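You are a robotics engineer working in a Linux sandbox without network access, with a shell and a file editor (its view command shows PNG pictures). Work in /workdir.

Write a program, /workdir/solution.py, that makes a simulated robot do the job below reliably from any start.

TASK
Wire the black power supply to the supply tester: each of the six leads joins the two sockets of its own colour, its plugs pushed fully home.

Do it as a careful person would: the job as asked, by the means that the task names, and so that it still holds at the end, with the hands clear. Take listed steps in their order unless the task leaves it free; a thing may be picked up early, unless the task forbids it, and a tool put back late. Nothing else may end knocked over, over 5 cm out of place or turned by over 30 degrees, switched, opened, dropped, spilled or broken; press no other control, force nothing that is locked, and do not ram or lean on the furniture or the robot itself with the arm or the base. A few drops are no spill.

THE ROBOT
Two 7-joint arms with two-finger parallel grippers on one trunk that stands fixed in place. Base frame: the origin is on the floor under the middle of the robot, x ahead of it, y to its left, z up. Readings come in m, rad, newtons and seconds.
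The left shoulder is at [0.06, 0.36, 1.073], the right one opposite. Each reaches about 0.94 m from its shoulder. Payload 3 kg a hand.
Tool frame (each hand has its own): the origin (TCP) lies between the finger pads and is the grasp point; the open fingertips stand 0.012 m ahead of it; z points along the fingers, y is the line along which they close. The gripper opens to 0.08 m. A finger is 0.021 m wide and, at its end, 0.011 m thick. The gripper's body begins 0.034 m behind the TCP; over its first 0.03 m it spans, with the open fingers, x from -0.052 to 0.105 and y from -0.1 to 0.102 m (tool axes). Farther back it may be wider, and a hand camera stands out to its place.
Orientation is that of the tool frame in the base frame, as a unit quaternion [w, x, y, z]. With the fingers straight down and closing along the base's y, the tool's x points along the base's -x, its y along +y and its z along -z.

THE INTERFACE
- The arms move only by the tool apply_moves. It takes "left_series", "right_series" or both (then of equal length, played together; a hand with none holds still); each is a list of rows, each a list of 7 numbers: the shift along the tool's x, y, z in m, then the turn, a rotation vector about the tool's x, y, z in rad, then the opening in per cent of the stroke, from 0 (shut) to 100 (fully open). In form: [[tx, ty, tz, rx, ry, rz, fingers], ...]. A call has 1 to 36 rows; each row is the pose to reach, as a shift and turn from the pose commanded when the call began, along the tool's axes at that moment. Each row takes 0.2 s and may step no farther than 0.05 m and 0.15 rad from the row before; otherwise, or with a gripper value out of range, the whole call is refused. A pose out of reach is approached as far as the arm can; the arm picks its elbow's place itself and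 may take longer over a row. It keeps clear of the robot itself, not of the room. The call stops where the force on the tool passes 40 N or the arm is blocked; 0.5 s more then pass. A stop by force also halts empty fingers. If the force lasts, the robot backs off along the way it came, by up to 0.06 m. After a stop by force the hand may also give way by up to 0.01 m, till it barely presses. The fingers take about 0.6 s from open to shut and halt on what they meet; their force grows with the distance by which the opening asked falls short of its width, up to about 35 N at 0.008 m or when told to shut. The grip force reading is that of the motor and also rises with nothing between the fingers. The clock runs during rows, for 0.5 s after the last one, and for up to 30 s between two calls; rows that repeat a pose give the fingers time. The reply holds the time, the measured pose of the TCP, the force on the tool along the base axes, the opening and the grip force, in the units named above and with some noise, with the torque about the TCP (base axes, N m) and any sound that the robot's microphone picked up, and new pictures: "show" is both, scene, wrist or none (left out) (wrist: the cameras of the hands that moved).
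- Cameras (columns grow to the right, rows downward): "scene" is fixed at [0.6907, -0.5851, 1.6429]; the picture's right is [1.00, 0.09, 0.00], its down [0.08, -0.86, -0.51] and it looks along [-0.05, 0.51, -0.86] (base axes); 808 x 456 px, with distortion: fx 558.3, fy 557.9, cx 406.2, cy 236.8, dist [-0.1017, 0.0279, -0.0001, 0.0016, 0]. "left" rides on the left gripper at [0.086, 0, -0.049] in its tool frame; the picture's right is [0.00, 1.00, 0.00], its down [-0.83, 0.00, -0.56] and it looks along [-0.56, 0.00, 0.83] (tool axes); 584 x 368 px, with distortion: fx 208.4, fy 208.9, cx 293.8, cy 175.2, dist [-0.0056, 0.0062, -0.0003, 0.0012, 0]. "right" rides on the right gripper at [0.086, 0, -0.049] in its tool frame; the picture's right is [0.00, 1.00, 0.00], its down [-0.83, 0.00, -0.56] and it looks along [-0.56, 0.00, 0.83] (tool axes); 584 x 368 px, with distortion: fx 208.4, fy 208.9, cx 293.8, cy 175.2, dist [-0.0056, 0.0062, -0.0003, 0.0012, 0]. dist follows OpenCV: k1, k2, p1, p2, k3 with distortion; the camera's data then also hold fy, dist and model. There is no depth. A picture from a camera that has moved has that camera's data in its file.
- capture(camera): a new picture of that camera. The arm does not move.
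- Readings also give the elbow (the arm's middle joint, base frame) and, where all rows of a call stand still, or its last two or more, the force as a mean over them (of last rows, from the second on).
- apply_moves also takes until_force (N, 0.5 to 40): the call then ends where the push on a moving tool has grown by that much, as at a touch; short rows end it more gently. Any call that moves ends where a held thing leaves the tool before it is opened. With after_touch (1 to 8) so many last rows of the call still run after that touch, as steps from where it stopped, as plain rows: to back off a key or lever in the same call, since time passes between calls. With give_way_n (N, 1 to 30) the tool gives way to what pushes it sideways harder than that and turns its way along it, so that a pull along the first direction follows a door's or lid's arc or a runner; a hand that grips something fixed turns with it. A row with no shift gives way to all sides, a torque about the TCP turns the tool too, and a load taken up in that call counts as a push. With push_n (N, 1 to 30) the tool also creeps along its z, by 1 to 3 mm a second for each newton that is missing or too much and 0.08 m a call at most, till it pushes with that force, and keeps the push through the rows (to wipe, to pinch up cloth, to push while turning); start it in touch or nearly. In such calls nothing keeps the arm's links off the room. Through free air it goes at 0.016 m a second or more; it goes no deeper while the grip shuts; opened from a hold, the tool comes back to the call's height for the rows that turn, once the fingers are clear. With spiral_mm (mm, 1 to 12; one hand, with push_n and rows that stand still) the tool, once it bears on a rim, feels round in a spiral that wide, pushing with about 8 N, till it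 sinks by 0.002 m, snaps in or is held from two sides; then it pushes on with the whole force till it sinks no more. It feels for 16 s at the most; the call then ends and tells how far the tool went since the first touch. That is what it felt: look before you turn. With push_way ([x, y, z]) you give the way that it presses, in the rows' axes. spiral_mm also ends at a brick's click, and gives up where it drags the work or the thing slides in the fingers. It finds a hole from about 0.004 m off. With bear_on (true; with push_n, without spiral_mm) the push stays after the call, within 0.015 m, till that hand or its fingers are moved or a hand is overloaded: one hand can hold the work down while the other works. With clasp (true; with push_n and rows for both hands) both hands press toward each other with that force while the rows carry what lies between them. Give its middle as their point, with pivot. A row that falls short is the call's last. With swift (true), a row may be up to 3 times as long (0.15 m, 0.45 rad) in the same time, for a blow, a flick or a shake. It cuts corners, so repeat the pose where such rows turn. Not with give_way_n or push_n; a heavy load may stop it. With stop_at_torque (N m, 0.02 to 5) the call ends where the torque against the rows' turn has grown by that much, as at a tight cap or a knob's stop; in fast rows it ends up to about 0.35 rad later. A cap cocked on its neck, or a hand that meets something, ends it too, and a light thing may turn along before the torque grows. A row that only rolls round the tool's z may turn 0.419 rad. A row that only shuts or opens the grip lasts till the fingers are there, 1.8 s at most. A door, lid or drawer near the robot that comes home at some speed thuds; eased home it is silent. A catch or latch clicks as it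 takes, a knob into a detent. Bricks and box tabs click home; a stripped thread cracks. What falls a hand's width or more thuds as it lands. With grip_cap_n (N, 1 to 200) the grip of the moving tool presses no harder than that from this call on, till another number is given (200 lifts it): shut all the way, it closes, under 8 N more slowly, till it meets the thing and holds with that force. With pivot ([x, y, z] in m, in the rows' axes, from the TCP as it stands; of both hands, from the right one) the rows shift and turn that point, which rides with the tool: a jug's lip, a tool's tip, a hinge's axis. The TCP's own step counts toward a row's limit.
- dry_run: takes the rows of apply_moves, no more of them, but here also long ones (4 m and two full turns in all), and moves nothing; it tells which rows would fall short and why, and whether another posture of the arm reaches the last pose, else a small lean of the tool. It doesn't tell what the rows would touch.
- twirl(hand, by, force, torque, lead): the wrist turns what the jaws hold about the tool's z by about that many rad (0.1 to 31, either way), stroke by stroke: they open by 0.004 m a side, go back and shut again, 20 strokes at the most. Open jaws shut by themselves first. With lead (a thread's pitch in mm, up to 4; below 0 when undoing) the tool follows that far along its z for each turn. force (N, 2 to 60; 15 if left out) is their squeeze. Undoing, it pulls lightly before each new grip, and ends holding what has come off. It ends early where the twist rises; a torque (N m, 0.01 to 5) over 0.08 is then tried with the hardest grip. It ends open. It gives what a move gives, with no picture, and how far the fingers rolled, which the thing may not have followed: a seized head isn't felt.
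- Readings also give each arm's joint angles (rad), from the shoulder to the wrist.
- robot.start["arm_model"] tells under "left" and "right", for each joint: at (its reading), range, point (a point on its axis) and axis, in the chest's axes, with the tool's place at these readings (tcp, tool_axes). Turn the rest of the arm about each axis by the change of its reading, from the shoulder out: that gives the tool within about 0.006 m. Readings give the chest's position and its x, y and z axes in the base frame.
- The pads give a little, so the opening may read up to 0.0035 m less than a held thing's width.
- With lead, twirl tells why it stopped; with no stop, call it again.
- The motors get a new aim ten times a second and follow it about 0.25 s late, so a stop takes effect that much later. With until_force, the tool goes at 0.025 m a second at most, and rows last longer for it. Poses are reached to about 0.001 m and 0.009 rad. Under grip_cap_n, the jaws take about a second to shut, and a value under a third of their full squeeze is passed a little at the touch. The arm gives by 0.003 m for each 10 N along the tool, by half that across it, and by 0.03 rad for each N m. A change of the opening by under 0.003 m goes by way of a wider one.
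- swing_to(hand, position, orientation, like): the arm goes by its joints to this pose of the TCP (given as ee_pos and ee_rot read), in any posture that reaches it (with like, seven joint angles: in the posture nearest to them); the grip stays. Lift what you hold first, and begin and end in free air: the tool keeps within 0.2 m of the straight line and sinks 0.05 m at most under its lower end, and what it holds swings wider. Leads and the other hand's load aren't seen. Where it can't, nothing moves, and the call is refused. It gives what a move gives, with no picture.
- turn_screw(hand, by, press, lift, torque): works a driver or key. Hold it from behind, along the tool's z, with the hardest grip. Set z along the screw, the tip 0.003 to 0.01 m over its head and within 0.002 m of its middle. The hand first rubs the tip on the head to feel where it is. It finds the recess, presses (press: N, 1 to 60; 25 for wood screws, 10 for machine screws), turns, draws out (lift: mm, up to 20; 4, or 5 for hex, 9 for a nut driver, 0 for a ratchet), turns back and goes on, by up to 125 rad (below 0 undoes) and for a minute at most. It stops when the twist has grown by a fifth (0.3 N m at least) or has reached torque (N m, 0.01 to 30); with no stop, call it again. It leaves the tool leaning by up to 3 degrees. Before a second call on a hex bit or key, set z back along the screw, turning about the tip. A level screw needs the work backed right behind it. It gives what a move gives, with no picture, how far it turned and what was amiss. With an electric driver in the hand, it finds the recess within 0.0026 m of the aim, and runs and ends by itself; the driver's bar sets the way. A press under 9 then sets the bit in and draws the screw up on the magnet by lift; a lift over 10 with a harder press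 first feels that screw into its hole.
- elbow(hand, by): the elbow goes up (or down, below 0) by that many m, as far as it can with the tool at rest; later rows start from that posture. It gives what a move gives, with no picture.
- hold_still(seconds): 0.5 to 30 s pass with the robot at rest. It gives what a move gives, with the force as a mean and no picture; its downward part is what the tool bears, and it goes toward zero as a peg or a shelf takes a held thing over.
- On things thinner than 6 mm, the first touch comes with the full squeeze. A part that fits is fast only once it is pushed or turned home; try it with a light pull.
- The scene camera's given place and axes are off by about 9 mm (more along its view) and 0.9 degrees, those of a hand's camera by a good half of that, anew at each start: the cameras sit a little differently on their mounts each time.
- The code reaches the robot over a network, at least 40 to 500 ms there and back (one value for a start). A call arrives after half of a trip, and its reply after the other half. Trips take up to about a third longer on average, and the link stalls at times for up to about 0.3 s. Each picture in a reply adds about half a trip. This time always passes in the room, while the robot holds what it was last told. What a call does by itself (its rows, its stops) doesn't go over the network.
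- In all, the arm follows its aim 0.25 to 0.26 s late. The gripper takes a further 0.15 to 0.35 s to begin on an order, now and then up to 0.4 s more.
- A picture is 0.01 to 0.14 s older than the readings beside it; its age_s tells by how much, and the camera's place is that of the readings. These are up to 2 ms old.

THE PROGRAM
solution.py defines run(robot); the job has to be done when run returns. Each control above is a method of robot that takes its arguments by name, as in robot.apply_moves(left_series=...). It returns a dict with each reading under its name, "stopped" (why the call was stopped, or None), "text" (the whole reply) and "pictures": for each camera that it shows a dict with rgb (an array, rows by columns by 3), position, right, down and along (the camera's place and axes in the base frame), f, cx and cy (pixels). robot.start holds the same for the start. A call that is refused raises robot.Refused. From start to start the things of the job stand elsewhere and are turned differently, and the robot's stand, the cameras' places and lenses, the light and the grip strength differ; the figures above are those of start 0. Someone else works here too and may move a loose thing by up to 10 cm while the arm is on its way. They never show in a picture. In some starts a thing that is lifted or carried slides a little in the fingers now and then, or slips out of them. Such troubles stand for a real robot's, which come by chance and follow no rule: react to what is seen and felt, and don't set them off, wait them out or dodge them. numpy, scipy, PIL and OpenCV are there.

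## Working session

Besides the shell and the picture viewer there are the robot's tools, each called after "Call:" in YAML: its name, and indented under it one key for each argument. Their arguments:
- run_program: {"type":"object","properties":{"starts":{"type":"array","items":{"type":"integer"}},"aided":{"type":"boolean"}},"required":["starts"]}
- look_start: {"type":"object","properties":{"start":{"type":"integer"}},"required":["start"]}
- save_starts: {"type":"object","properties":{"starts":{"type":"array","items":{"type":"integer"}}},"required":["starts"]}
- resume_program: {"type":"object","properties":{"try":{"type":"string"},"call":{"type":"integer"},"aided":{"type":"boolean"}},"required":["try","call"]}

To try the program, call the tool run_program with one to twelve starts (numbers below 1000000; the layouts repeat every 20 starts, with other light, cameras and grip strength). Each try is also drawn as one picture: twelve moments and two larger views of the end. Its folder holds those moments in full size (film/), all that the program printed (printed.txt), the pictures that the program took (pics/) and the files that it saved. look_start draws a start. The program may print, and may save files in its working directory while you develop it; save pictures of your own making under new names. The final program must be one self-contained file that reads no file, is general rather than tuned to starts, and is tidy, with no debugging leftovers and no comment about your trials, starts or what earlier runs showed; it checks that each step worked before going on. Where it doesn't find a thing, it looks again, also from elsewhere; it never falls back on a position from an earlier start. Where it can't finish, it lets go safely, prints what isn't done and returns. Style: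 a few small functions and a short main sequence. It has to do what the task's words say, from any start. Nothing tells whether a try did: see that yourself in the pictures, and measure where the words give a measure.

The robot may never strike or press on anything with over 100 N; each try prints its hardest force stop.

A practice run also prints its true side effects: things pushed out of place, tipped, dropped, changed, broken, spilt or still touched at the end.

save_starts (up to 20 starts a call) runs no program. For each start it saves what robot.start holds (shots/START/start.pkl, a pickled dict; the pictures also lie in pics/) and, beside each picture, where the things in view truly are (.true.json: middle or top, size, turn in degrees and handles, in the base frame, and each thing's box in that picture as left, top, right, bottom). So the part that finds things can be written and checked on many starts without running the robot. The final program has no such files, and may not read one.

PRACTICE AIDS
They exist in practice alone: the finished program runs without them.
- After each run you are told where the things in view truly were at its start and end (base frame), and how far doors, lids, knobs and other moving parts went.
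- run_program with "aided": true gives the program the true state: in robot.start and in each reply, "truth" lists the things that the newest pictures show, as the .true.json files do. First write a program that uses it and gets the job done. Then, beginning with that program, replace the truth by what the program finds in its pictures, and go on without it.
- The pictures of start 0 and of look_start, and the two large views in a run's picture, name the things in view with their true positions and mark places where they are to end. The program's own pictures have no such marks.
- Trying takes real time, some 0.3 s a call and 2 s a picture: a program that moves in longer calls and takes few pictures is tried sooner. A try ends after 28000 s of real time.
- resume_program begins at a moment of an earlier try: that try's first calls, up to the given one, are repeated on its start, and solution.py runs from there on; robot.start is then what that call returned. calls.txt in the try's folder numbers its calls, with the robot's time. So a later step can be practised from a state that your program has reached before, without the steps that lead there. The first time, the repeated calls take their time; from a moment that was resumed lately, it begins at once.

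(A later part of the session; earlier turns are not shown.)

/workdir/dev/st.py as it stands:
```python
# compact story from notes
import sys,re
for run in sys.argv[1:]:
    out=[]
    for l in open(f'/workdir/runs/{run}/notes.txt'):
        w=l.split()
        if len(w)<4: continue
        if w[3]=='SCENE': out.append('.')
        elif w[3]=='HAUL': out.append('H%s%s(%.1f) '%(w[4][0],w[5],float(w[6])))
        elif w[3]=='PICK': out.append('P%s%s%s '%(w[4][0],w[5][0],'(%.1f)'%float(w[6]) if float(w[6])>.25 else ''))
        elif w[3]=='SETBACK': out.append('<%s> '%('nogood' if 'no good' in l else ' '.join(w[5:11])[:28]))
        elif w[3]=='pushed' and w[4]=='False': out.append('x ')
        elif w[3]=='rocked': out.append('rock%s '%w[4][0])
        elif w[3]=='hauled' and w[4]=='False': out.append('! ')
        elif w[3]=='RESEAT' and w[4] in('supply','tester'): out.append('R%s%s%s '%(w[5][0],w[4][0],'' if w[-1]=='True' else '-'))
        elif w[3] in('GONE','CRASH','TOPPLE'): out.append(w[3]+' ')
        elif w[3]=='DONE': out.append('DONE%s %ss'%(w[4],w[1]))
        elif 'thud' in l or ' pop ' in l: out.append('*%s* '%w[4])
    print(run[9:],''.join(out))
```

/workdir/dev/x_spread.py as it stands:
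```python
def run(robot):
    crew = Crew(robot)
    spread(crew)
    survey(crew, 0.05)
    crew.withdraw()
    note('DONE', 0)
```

```bash
cd /workdir; for s in 0 4 5 6 7 10 11 14 15 16 17 19; do echo "== $s"; grep -E "CROSSED|HAUL|hauled|SETBACK|SCENE|CRASH" runs/024_start$s/notes.txt | sed -E "s/\[\(.*//" | cut -c1-150 | grep -v SCENE; done; cat dev/sc2.py
```

```text
== 0
[29 82 v12] CROSSED ['green'] 
[54 148 v22] CROSSED ['blue', 'red'] 
[55 159 v22] HAUL blue 26 0.2607 [-0.279  0.153 -0.19 ] to [-0.275  0.071  0.186] lift 0.1304
[64 204 v23]   hauled True [-0.7 -0.2 -0.2] 0.004
[80 233 v28] CROSSED ['blue', 'yellow', 'red'] 
[81 255 v28] HAUL blue 26 0.2044 [-0.279  0.073 -0.171] to [-0.252  0.123  0.147] lift 0.1304
[90 302 v29]   hauled True [-0.1 -1.2  0.1] 0.0042
[106 330 v34] CROSSED ['blue', 'red'] 
[107 345 v34] HAUL red 31 0.7931 [-0.291  0.121  0.816] to [-0.299  0.092  1.284] lift 0.1415
[115 387 v35]   hauled True [-1.4  0.8 -0.7] 0.0042
[132 420 v40] CROSSED ['white', 'blue', 'red'] 
[133 432 v40] HAUL red 29 0.2441 [-0.323  0.106  1.156] to [-0.303  0.049  0.638] lift 0.1304
[143 482 v41]   hauled True [0.4 0.5 0.8] 0.0039
== 4
[31 72 v12] CROSSED ['green', 'yellow'] 
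[34 94 v12] HAUL green 31 0.2767 [-0.239 -0.258 -1.049] to [-0.299 -0.168 -1.081] lift 0.1304
[43 140 v13]   hauled True [-0.5  0.4 -0.2] 0.0039
[61 173 v18] CROSSED ['green', 'yellow', 'purple'] 
[64 195 v18] HAUL purple 31 0.1075 [-0.269 -0.083 -1.289] to [-0.286 -0.043 -1.43 ] lift 0.1304
[73 236 v19]   hauled True [ 0.   0.3 -0.7] 0.0038
[91 269 v24] CROSSED ['blue', 'green', 'yellow', 'purple'] 
[116 336 v34] SETBACK the yellow lead is nowhere to be seen 
[128 356 v39] CROSSED ['blue', 'purple', 'red'] 
== 5
[31 71 v12] CROSSED ['yellow', 'purple'] 
[32 82 v12] HAUL yellow 25 0.4505 [-0.259 -0.115 -0.126] to [-0.243 -0.156  0.092] lift 0.1304
[41 124 v13]   hauled True [ 0.1  0.3 -0.3] 0.0035
[57 146 v18] CROSSED ['yellow', 'purple'] 
[60 166 v18] HAUL purple 30 0.5884 [-0.19  -0.181 -0.937] to [-0.298 -0.094 -1.535] lift 0.1304
[69 209 v19]   hauled True [-0.6 -0.4  0. ] 0.0035
[87 239 v24] CROSSED ['blue', 'yellow', 'purple'] 
[102 298 v29] HAUL blue 26 0.281 [-0.25   0.067  0.319] to [-0.257  0.103  0.167] lift 0.1304
[111 319 v30]   hauled False [ 0.  -0.3 -0.3] 0.0034
[132 356 v35] CROSSED ['yellow', 'purple'] 
[133 368 v35] HAUL yellow 31 0.0522 [-0.149  0.047  0.571] to [-0.303  0.044  1.528] lift 0.1304
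[143 415 v36]   hauled True [-0.4 -0.8 -0.5] 0.0029
[164 449 v41] CROSSED ['blue', 'yellow'] 
== 6
[29 66 v12] CROSSED [] []
[54 122 v22] CROSSED ['blue', 'red'] 
[55 132 v22] HAUL blue 25 0.4467 [-0.271  0.109 -0.15 ] to [-0.243  0.06   0.139] lift 0.1304
[64 173 v23]   hauled True [-0.3  0.4 -1.1] 0.0034
[80 196 v28] CROSSED ['blue', 'purple', 'red'] 
[85 218 v28] HAUL purple 26 0.3146 [-0.256 -0.048 -0.032] to [-0.276 -0.205 -0.282] lift 0.1304
[92 264 v29]   hauled True [-0.1  0.2 -0.5] 0.003
[112 296 v34] CROSSED ['blue', 'red'] 
[113 308 v34] HAUL red 30 0.47 [-0.184  0.019 -0.516] to [-0.302  0.137 -1.269] lift 0.1304
[122 350 v35]   hauled True [-0.6 -0.3  0.6] 0.0032
[139 379 v40] CROSSED ['blue', 'red'] 
[140 390 v40] HAUL blue 29 0.394 [-0.299  0.223  0.282] to [-0.278  0.078  0.761] lift 0.1304
[149 434 v41]   hauled True [ 0.1 -0.5 -0.7] 0.0038
== 7
[27 59 v11] CROSSED ['blue', 'green', 'yellow', 'red'] 
[28 77 v11] HAUL blue 31 0.3011 [-0.262  0.099  1.466] to [-0.285  0.099  1.405] lift 0.1304
[37 117 v12]   hauled True [ 1.   0.3 -0.9] 0.0031
[56 144 v17] CROSSED ['white', 'blue', 'green', 'yellow', 'red'] 
[59 169 v17] HAUL yellow 31 0.0467 [-0.137 -0.089 -1.751] to [-0.284 -0.109 -1.112] lift 0.1304
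[60 170 v18] SETBACK the yellow cable is no longer where it was 
[74 190 v23] CROSSED ['white', 'blue', 'green', 'yellow', 'red'] 
[77 222 v23] HAUL yellow 30 0.1158 [-0.134 -0.097 -0.939] to [-0.291 -0.104 -0.371] lift 0.1304
[78 222 v24] SETBACK the yellow cable is no longer where it was 
[92 243 v29] CROSSED ['white', 'blue', 'green', 'yellow', 'red'] 
[95 276 v29] HAUL yellow 30 0.1555 [-0.134 -0.097 -0.959] to [-0.291 -0.104 -0.406] lift 0.1304
[96 277 v30] SETBACK the yellow cable is no longer where it was 
[122 327 v40] CROSSED ['blue', 'red'] 
[123 339 v40] HAUL blue 31 0.4139 [-0.288  0.087 -1.532] to [-0.287  0.177 -1.524] lift 0.1304
[132 382 v41]   hauled True [-0.4  0.3  0.1] 0.0035
[148 404 v46] CROSSED ['white', 'blue', 'red'] 
[149 414 v46] HAUL red 27 0.5588 [-0.256  0.092  0.071] to [-0.286  0.079 -0.552] lift 0.1304
[158 457 v47]   hauled True [0.2 0.2 0.2] 0.0038
[174 478 v52] CROSSED ['white', 'blue', 'purple', 'red'] 
[179 498 v52] HAUL red 31 0.0483 [-0.303  0.103  1.519] to [-0.288  0.082  1.965] lift 0.1304
[191 517 v53] SETBACK the fingers missed the red cable 
[207 540 v58] CROSSED ['white', 'blue', 'purple', 'red'] 
[212 561 v58] HAUL red 31 0.0497 [-0.301  0.106  1.441] to [-0.289  0.084  1.893] lift 0.1304
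[221 602 v59]   hauled True [ 0.3 -0.1  0.4] 0.0035
== 10
[31 74 v12] CROSSED ['blue', 'yellow', 'purple', 'red'] 
[32 89 v12] HAUL blue 31 0.3082 [-0.309  0.074  1.541] to [-0.3    0.074  1.621] lift 0.1304
[41 129 v13]   hauled True [0.2 0.5 0.3] 0.0038
[57 150 v18] CROSSED ['blue', 'yellow', 'purple'] 
[60 170 v18] HAUL yellow 31 0.3564 [-0.315 -0.035 -1.525] to [-0.3   -0.175 -1.644] lift 0.1304
[69 216 v19]   hauled True [-0.3  0.5  0. ] 0.0037
[87 243 v24] CROSSED ['blue', 'green', 'yellow', 'purple'] 
[88 262 v24] HAUL yellow 31 0.3535 [-0.299 -0.169  1.508] to [-0.3   -0.159  1.737] lift 0.1304
[97 302 v25]   hauled True [-0.2  0.2 -0.2] 0.0036
[113 323 v30] CROSSED ['blue', 'green', 'yellow', 'purple'] 
[114 338 v30] HAUL purple 29 0.3693 [-0.25   0.014  0.906] to [-0.28  -0.007  0.873] lift 0.1304
[123 378 v31]   hauled True [ 0.1 -0.3 -0.3] 0.0036
[151 429 v40] CROSSED ['blue', 'purple', 'red'] 
[156 449 v40] HAUL purple 31 0.2756 [-0.288 -0.016  1.554] to [-0.286 -0.156  1.198] lift 0.1304
[165 495 v41]   hauled True [ 0.5 -0.1 -0.6] 0.0041
[185 522 v46] CROSSED ['blue', 'red'] 
[190 538 v46] HAUL blue 31 0.2692 [-0.3    0.075 -1.424] to [-0.283 -0.015 -1.481] lift 0.1304
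[197 579 v47]   hauled True [-0.2  0.2 -1.3] 0.0035
[217 609 v52] CROSSED ['red'] 
== 11
[31 74 v12] CROSSED ['blue', 'green', 'yellow', 'purple'] 
[48 132 v17] HAUL blue 25 0.5016 [-0.272  0.058  0.108] to [-0.259  0.098 -0.144] lift 0.1304
[56 172 v18]   hauled True [-0.1 -0.6  0.5] 0.0039
[76 203 v23] CROSSED ['blue', 'green', 'yellow', 'purple'] 
[77 218 v23] HAUL purple 28 0.5181 [-0.195  0.134  0.03 ] to [-0.29   0.035  0.654] lift 0.1304
[86 261 v24]   hauled True [-0.6  0.3  0.5] 0.0039
[102 286 v29] CROSSED ['blue', 'green', 'yellow', 'purple', 'red'] 
[105 311 v29] HAUL purple 31 0.1913 [-0.3   -0.018 -1.353] to [-0.287  0.132 -1.619] lift 0.1304
[114 355 v30]   hauled True [ 0.4 -0.2  1.1] 0.0038
[132 384 v35] CROSSED ['blue', 'green', 'yellow', 'purple', 'red'] 
[135 409 v35] HAUL red 31 0.3752 [-0.336 -0.065 -0.82 ] to [-0.301 -0.074 -1.499] lift 0.1304
[144 453 v36]   hauled True [-0.2 -0.1  0.3] 0.0038
[164 482 v41] CROSSED [] []
== 14
[29 67 v12] CROSSED ['green', 'yellow'] 
[30 79 v12] HAUL green 30 0.0764 [-0.228 -0.229  1.39 ] to [-0.299 -0.189  1.307] lift 0.1304
[39 124 v13]   hauled True [-0.2  0.3  0. ] 0.0038
[55 152 v18] CROSSED ['green', 'yellow'] 
[58 169 v18] HAUL green 31 0.3352 [-0.301 -0.192 -1.5  ] to [-0.299 -0.132 -1.825] lift 0.1304
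[67 212 v19]   hauled True [-0.7 -0.5 -0.4] 0.0034
[85 246 v24] CROSSED ['green', 'yellow'] 
[88 264 v24] HAUL yellow 25 1.0305 [-0.234 -0.133 -0.186] to [-0.252 -0.222 -0.141] lift 0.1304
[97 310 v25]   hauled True [-0.1 -0.2  0.1] 0.0039
[115 344 v30] CROSSED ['green', 'yellow'] 
[116 359 v30] HAUL yellow 31 0.254 [-0.283 -0.193  1.249] to [-0.302 -0.213  1.73 ] lift 0.1304
[125 404 v31]   hauled True [-0.7  0.3 -1.2] 0.0036
[153 471 v40] CROSSED ['blue', 'purple', 'red'] 
[154 486 v40] HAUL blue 30 0.4431 [-0.246  0.145 -1.547] to [-0.295  0.206 -1.188] lift 0.1304
[163 533 v41]   hauled True [1.6 0.1 0. ] 0.0035
[179 560 v46] CROSSED ['white', 'blue', 'purple', 'red'] 
[184 584 v46] HAUL purple 31 0.0168 [-0.294  0.047  1.335] to [-0.287  0.036  1.586] lift 0.1304
[193 626 v47]   hauled True [-0.5 -0.5  0.3] 0.0036
[213 664 v52] CROSSED ['white', 'blue', 'red'] 
[214 676 v52] HAUL blue 31 0.41 [-0.299  0.211 -1.418] to [-0.297  0.281 -1.48 ] lift 0.1304
[223 721 v53]   hauled True [-0.3  0.2 -0.7] 0.0035
[239 748 v58] CROSSED ['blue', 'red'] 
== 15
[29 67 v12] CROSSED ['yellow', 'purple'] 
[30 78 v12] HAUL purple 31 0.6749 [-0.306 -0.027 -1.411] to [-0.301  0.003 -1.573] lift 0.1304
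[39 118 v13]   hauled True [-0.2  0.8  0. ] 0.0031
[55 141 v18] CROSSED [] []
[80 195 v28] CROSSED ['white', 'yellow', 'red'] 
[81 212 v28] HAUL red 25 0.7234 [-0.3    0.185 -0.319] to [-0.265  0.171 -0.131] lift 0.1304
[90 252 v29]   hauled True [-0.6  0.9  0.7] 0.0033
[106 272 v34] CROSSED ['white', 'blue', 'yellow', 'red'] 
[107 297 v34] HAUL red 31 0.1021 [-0.305  0.158  1.552] to [-0.304  0.207  1.782] lift 0.1304
[116 339 v35]   hauled True [-0.1  0.   0.1] 0.0036
[132 362 v40] CROSSED ['white', 'blue', 'yellow', 'red'] 
[133 385 v40] HAUL blue 27 0.5586 [-0.247  0.07  -0.281] to [-0.262  0.072 -0.197] lift 0.1304
[142 425 v41]   hauled True [ 0.4 -0.1 -1. ] 0.0035
[158 445 v46] CROSSED ['white', 'blue', 'yellow', 'purple', 'red'] 
== 16
[25 53 v12] CROSSED ['green', 'yellow', 'purple'] 
[26 66 v12] HAUL yellow 30 0.5625 [-0.257 -0.096 -1.209] to [-0.302 -0.066 -1.398] lift 0.1304
[35 109 v13]   hauled True [-0.5 -0.4 -0.6] 0.0035
[51 132 v18] SETBACK array of sample points is empty white" else 0.14)
[63 161 v23] SETBACK array of sample points is empty white" else 0.14)
[75 188 v28] SETBACK array of sample points is empty white" else 0.14)
[87 214 v33] CROSSED ['white', 'red'] 
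== 17
[31 67 v12] CROSSED ['green', 'yellow'] 
[34 84 v12] HAUL green 26 0.7034 [-0.292 -0.155 -0.556] to [-0.252 -0.222 -0.086] lift 0.1304
[42 125 v13]   hauled True [-0.1 -0.2 -0.3] 0.0035
[61 157 v18] CROSSED ['green', 'yellow'] 
[86 217 v28] CROSSED ['blue', 'red'] 
[87 228 v28] HAUL red 31 0.2306 [-0.347  0.167  1.524] to [-0.286  0.217  1.566] lift 0.1304
[93 267 v29]   hauled True [-0.7  0.6  0.3] 0.0038
[109 290 v34] CROSSED ['white', 'red'] 
[110 302 v34] HAUL red 31 0.3082 [-0.296  0.215 -1.12 ] to [-0.3    0.155 -1.455] lift 0.1304
[119 345 v35]   hauled True [-0.1  0.2 -0.4] 0.0034
[135 368 v40] CROSSED ['blue', 'red'] 
== 19
[31 67 v12] CROSSED ['blue', 'purple'] 
[56 123 v22] CROSSED ['blue', 'purple'] 
# sc2.py view cols scale RUN:k,k ...
from lib import *
ims=[]
for a in sys.argv[4:]:
    run,ks=a.split(':'); L=loadlog(run); SS=pickle.load(open(f'/workdir/runs/{run}/scenes.pkl','rb'))
    for k in eval('['+ks+']'):
        im=L[SS[k]['views'][int(sys.argv[1])]]['pic']['rgb'].copy(); im=im[:270,60:520].copy(); cv2.putText(im,'%s s%d'%(run[9:],k),(5,20),0,0.6,(0,255,255),2); ims.append(im)
mont(ims,int(sys.argv[2]),float(sys.argv[3]))
```

```bash
cd /workdir/dev; python - <<'E'
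import pickle,subprocess
args=[]
for s in [0,4,5,6,7,10]:
    n=len(pickle.load(open(f'/workdir/runs/024_start{s}/scenes.pkl','rb')))
    args.append(f'024_start{s}:0,{n-1}')
subprocess.run(['python','sc2.py','2','4','1.0']+args)
E
cp /workdir/v/a.png /workdir/v/b.png; python - <<'E'
import pickle,subprocess
args=[]
for s in [11,14,15,16,17,19]:
    n=len(pickle.load(open(f'/workdir/runs/024_start{s}/scenes.pkl','rb')))
    args.append(f'024_start{s}:0,{n-1}')
subprocess.run(['python','sc2.py','2','4','1.0']+args)
E
```

```text
(no output)
```

View /workdir/v/b.png

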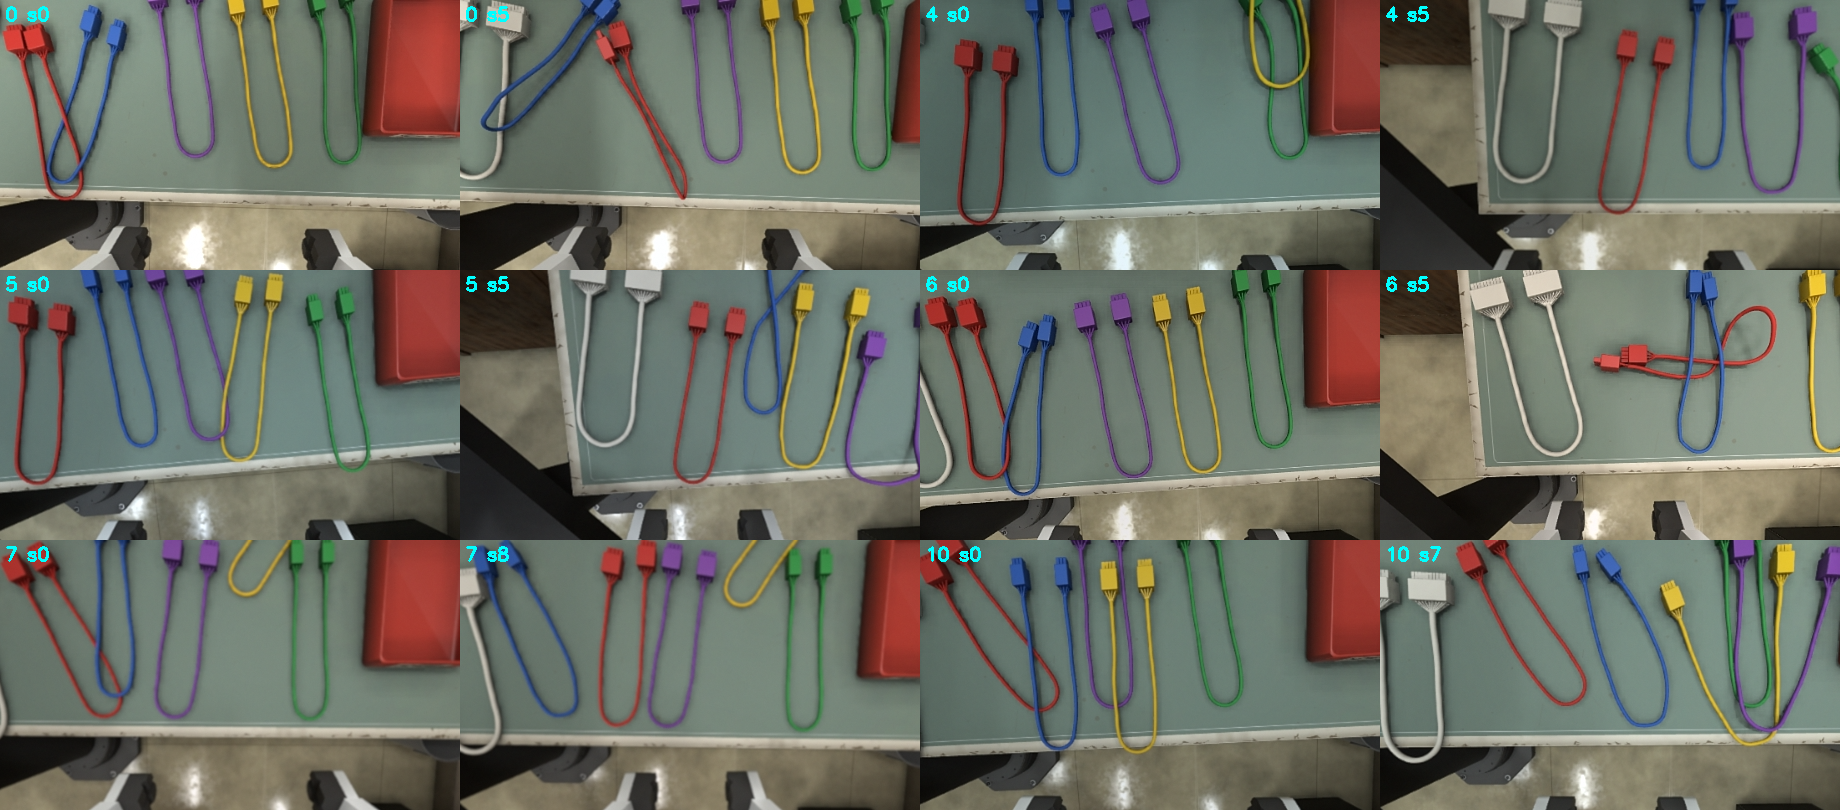

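View /workdir/v/a.png

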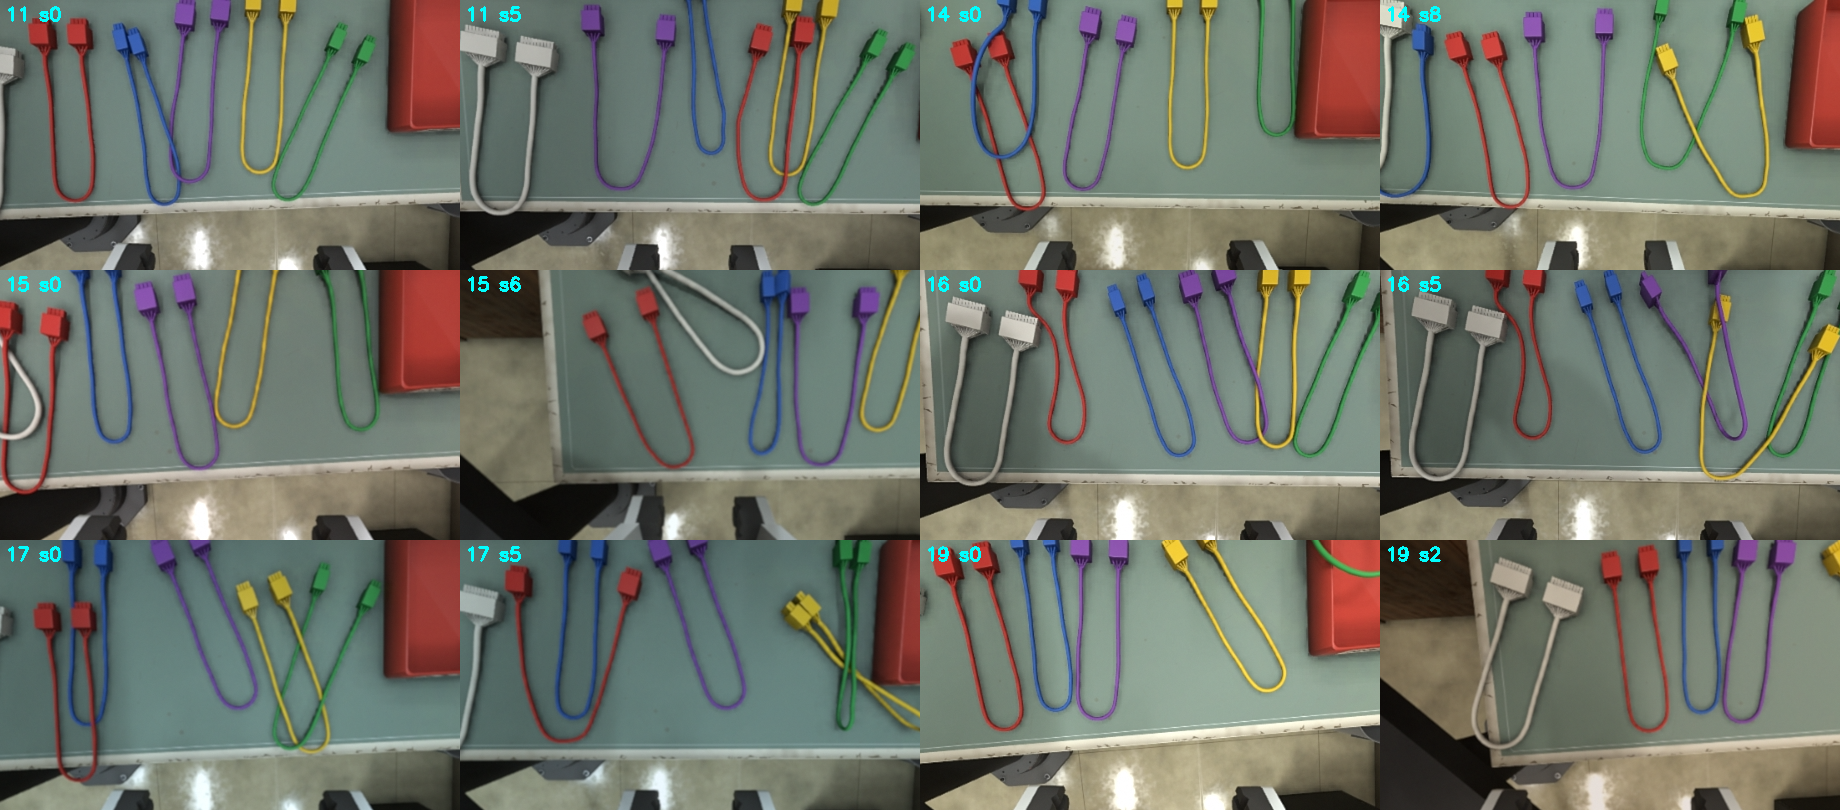

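```bash
cd /workdir/dev; nproc; python st.py 023_start64 023_start77 | cut -c1-2600; python st.py 023_start76 023_start66 | cut -c1-2600
```

```text
2
64 .Pwt .Pws .Hb9(0.4) .Pbs .Pbt .Hg21(0.4) .<nogood> .Hg12(1.0) .Hg7(0.9) .Pgs .Hg10(0.7) .Hg12(0.4) <fingers missed the green cab> .Hg21(1.0) ! .Hg21(0.8) .Pgt <right arm fell short of its> .Hg15(1.0) <fingers came down on somethi> .Hg19(1.1) .<nogood> .Hg15(1.0) .<nogood> .<nogood> .Hg13(1.5) .<nogood> .Hg33(1.0) .<nogood> .Hg9(0.9) .<nogood> .Hg13(1.1) ! .<nogood> .Hg17(1.1) .<nogood> .<nogood> .Hg19(1.4) .Pgt ...Hy17(0.2) .Hy17(0.3) .Hy7(0.3) .Pyt .Pys x rockF rockF rockF rockF rockF rockF rockF rockF rockF rockF <right arm was stopped: stopp> .Pys TOPPLE <fingers closed to 0.0216 m o> .Hy12(0.8) ! .Pys x rockT .Hp25(0.4) .Hp11(0.2) .Ppt .Pps CRASH 
77 .Pwt .Pws .Hb17(0.6) .Pbs(0.5) .Hb7(0.4) .Pbt .Hg31(0.5) .Hg7(0.3) ! ..Hg7(0.4) .Hg29(0.4) .Hg10(0.8) .Pgt(0.3) .Hg27(0.8) .Hg17(0.7) .Hg33(0.8) <fingers missed the green cab> .Hg39(1.1) .<nogood> .Hg23(1.0) .Pgs ..Rgt ..Hy19(0.6) .Hy10(0.4) .Hy11(0.3) .Hy10(0.6) .Hy10(0.4) .Hy10(0.5) .Hy9(0.6) .Hy17(0.6) .Hy19(0.6) .Hy12(0.4) .Pyt(0.6) .Pys TOPPLE <fingers closed to 0.0142 m o> .<nogood> .Hp25(1.3) .Ppt(0.4) .Hp13(0.4) .Pps .Hr25(0.6) ! .Hr27(0.6) ! ..Prs(0.5) .Hr9(0.3) .Prt CRASH 
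76 .Pwt(0.3) .Pws .Hb8(0.4) .Pbs .Pbt .Hg7(0.6) .Pgs(0.3) .Pgt ...Hy17(0.5) .Pyt(0.3) .Pys(0.4) <left arm was stopped: stoppe> .Hy8(0.4) .Hy12(0.5) .Hy13(0.5) .Pys(0.4) x .<nogood> .<nogood> .<nogood> .Hp21(1.6) ! ..Ppt(0.4) ..<nogood> .Hp25(1.0) ! .Hp11(0.3) ! .Hp21(0.3) ! .Hp15(0.3) ! .Hp9(0.4) ! .Hp23(0.5) ! .<nogood> .<nogood> .Hr25(1.4) .Hr13(0.7) .Prt(0.5) .<nogood> .<nogood> .Hr37(1.5) .<nogood> .Hr21(1.0) ! .<nogood> .<nogood> .<left arm was stopped: stoppe> .<left arm was stopped: stoppe> .Hp10(0.7) ! .Hp13(0.8) ! .Hp8(0.8) ! .<nogood> .Hp7(0.9) ! .<nogood> .Hp13(0.9) ! .<nogood> .Hp25(1.0) <fingers missed the purple ca> .Hp27(1.0) ! .<nogood> .<nogood> .Hr33(1.7) .<nogood> CRASH 
66 .Pwt .Pws .Hb11(0.6) .Pbs(0.6) .<nogood> .Hb13(1.1) <fingers missed the blue cabl> .Hb13(1.3) <fingers missed the blue cabl> .Hb13(1.4) .Hb9(0.4) .Hb7(0.8) *pop* GONE .<blue lead is nowhere to be> .<blue lead is nowhere to be> .<blue lead is nowhere to be> .Hb21(1.8) <blue cable is no longer wher> .Hg13(0.6) .Pgt(0.3) .Pgs x rockF rockT .<blue lead is nowhere to be> ..<blue lead is nowhere to be> .<arm can get at the blue> .Hb31(1.5) <blue cable is no longer wher> .<blue lead is nowhere to be> .<blue lead is nowhere to be> .<blue lead is nowhere to be> .<blue lead is nowhere to be> .<arm can get at the blue> .Hb25(2.9) <blue cable is no longer wher> .<blue lead is nowhere to be> .Hb23(1.8) <blue cable is no longer wher> .<blue lead is nowhere to be> .<blue lead is nowhere to be> CRASH 
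```

```bash
cd /workdir/dev; python sc2.py 2 4 1.0 023_start64:5,6,7,8,9,10,11,13,14,16,20,28; cp ../v/a.png ../v/b.png; python sc2.py 2 4 1.0 023_start77:6,7,8,9,10,11,12,13,16,20,24,28
```

```text
(no output)
```

View /workdir/v/b.png

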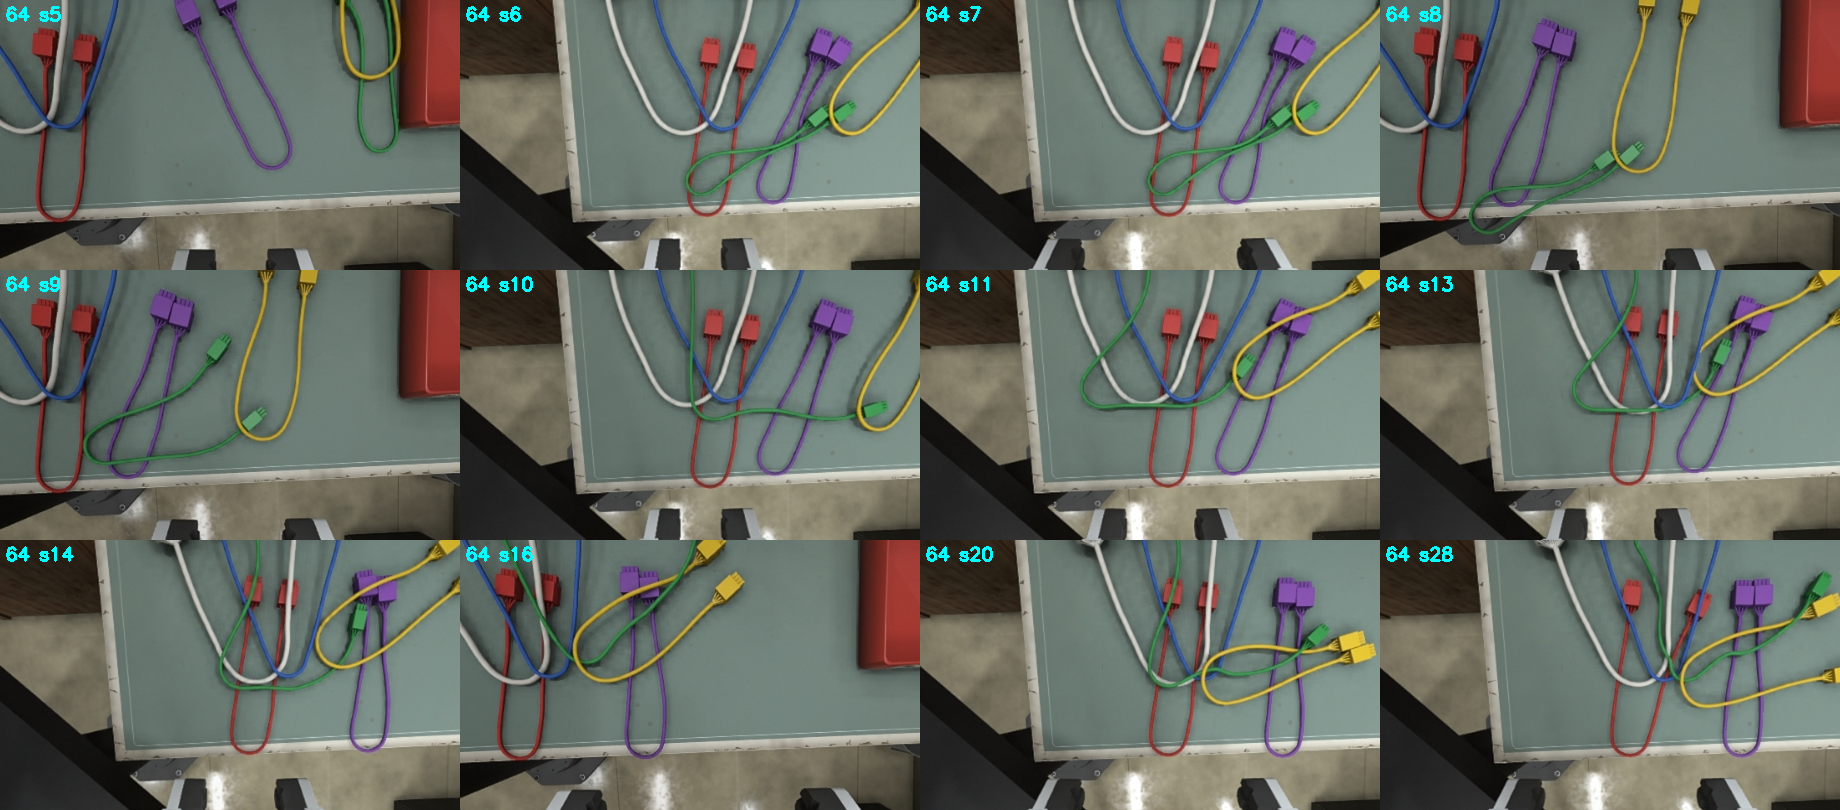

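View /workdir/v/a.png

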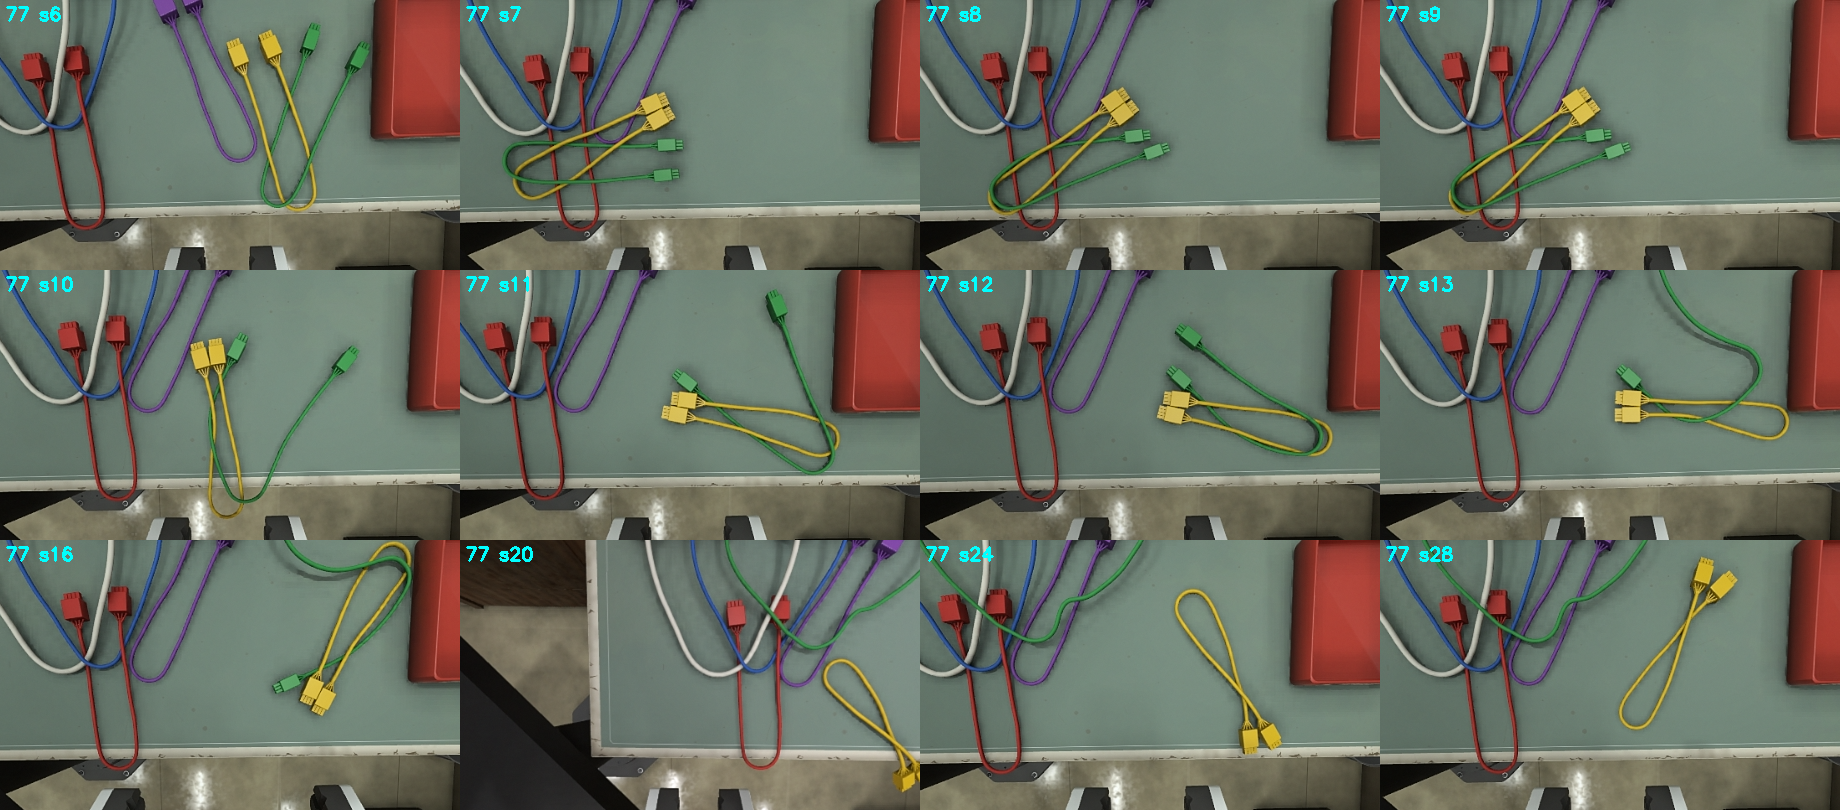

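```bash
cd /workdir/dev; python sc2.py 2 4 1.0 023_start76:6,7,8,11,12,13,14,16,17,20,22,25,28,33,40,48; cp ../v/a.png ../v/b.png; python sc2.py 2 4 1.0 023_start66:2,3,4,5,6,7,8,9,10,11,14,16
```

```text
(no output)
```

View /workdir/v/b.png

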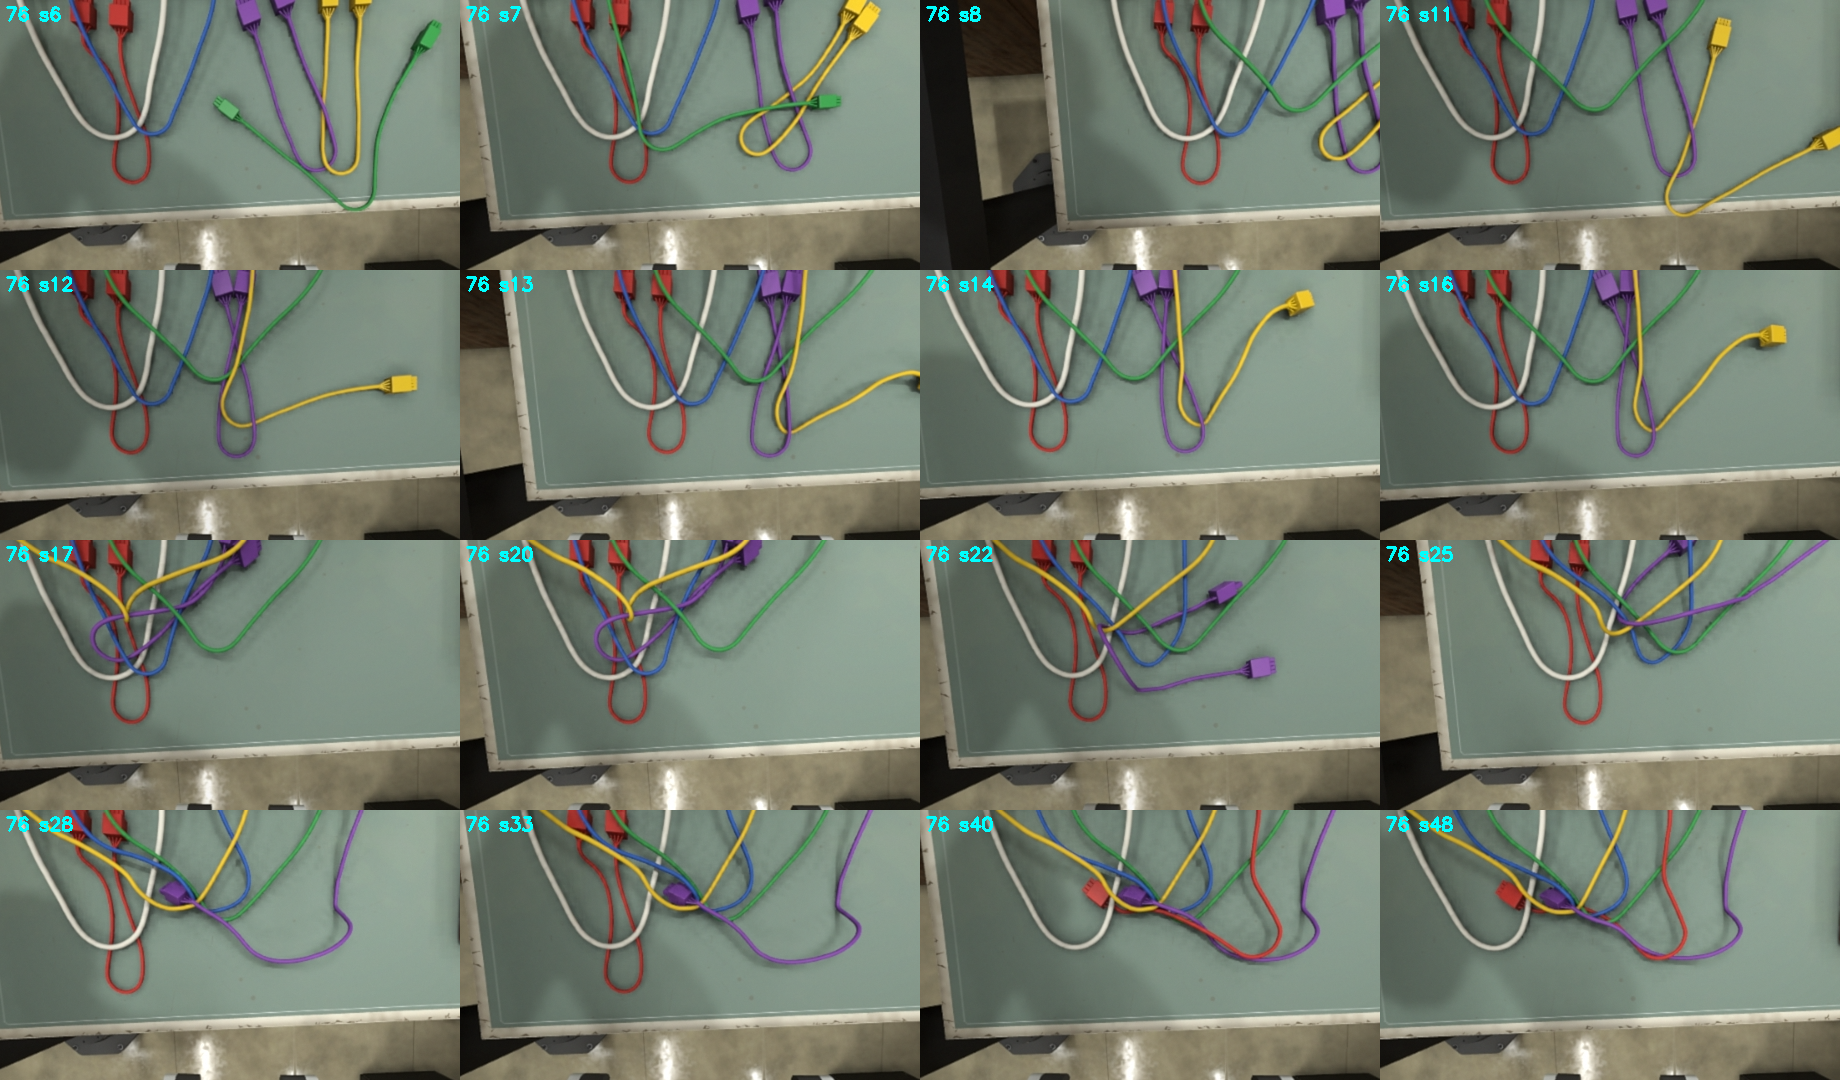

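View /workdir/v/a.png

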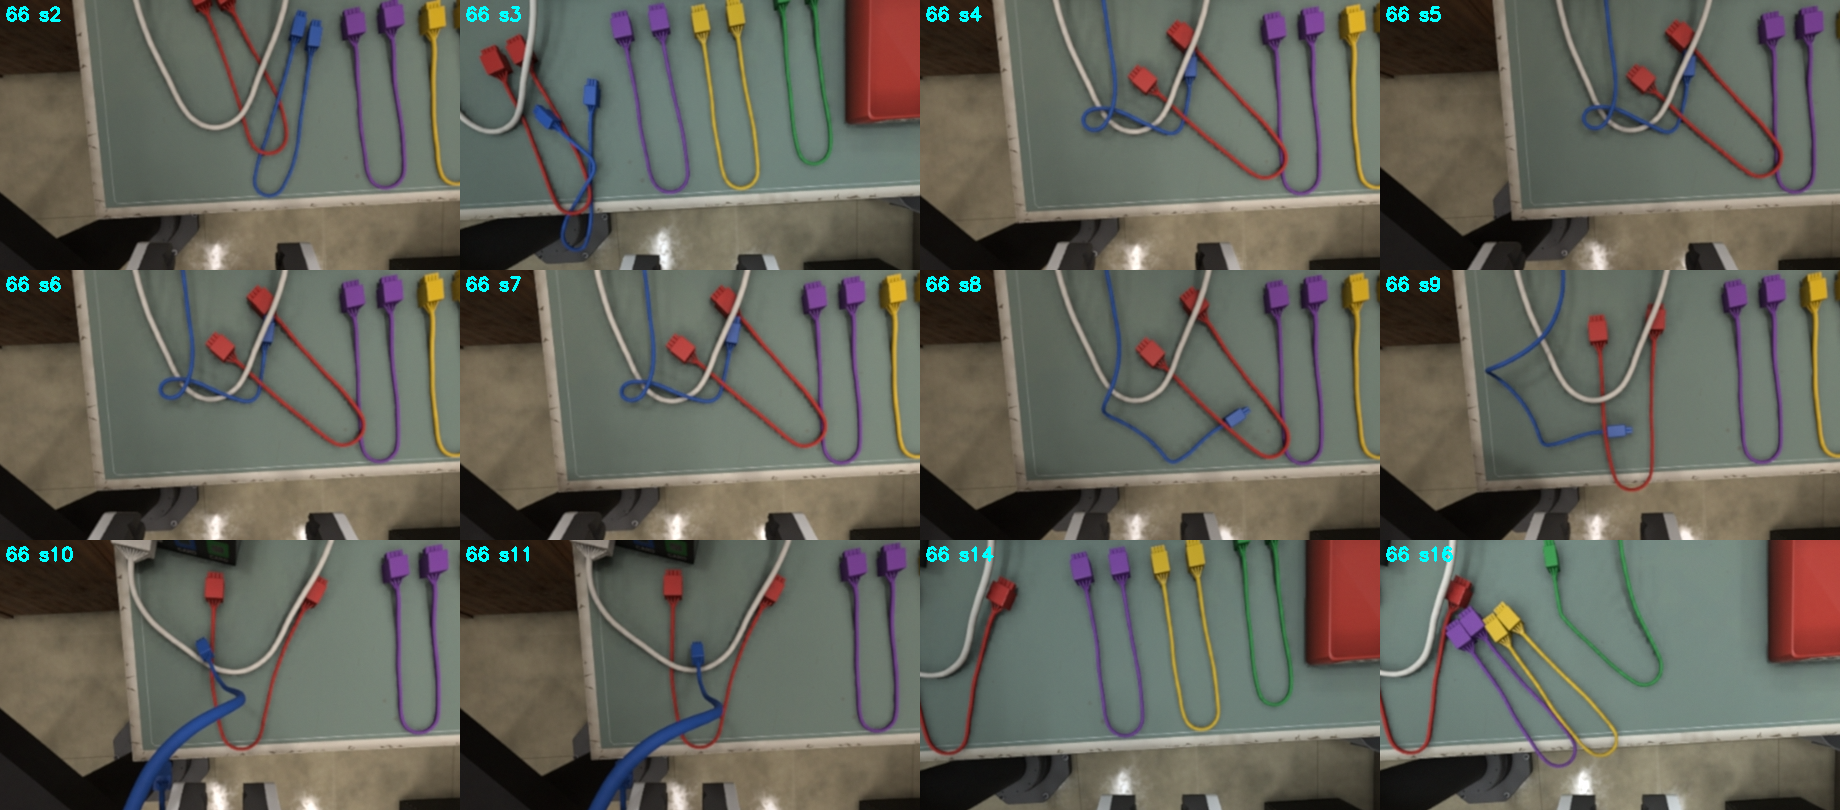

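```bash
cd /workdir/dev; python sc2.py 2 4 1.0 024_start0:1,2,3,4 024_start5:0,1,2,4 024_start6:1,2,3,4 024_start11:1,2,3,4; cp ../v/a.png ../v/b.png; python sc2.py 2 4 1.0 024_start17:0,1,2,3 024_start10:0,1,2,3 024_start4:0,1,2 024_start16:1 024_start14:4,5,6,7
```

```text
(no output)
```

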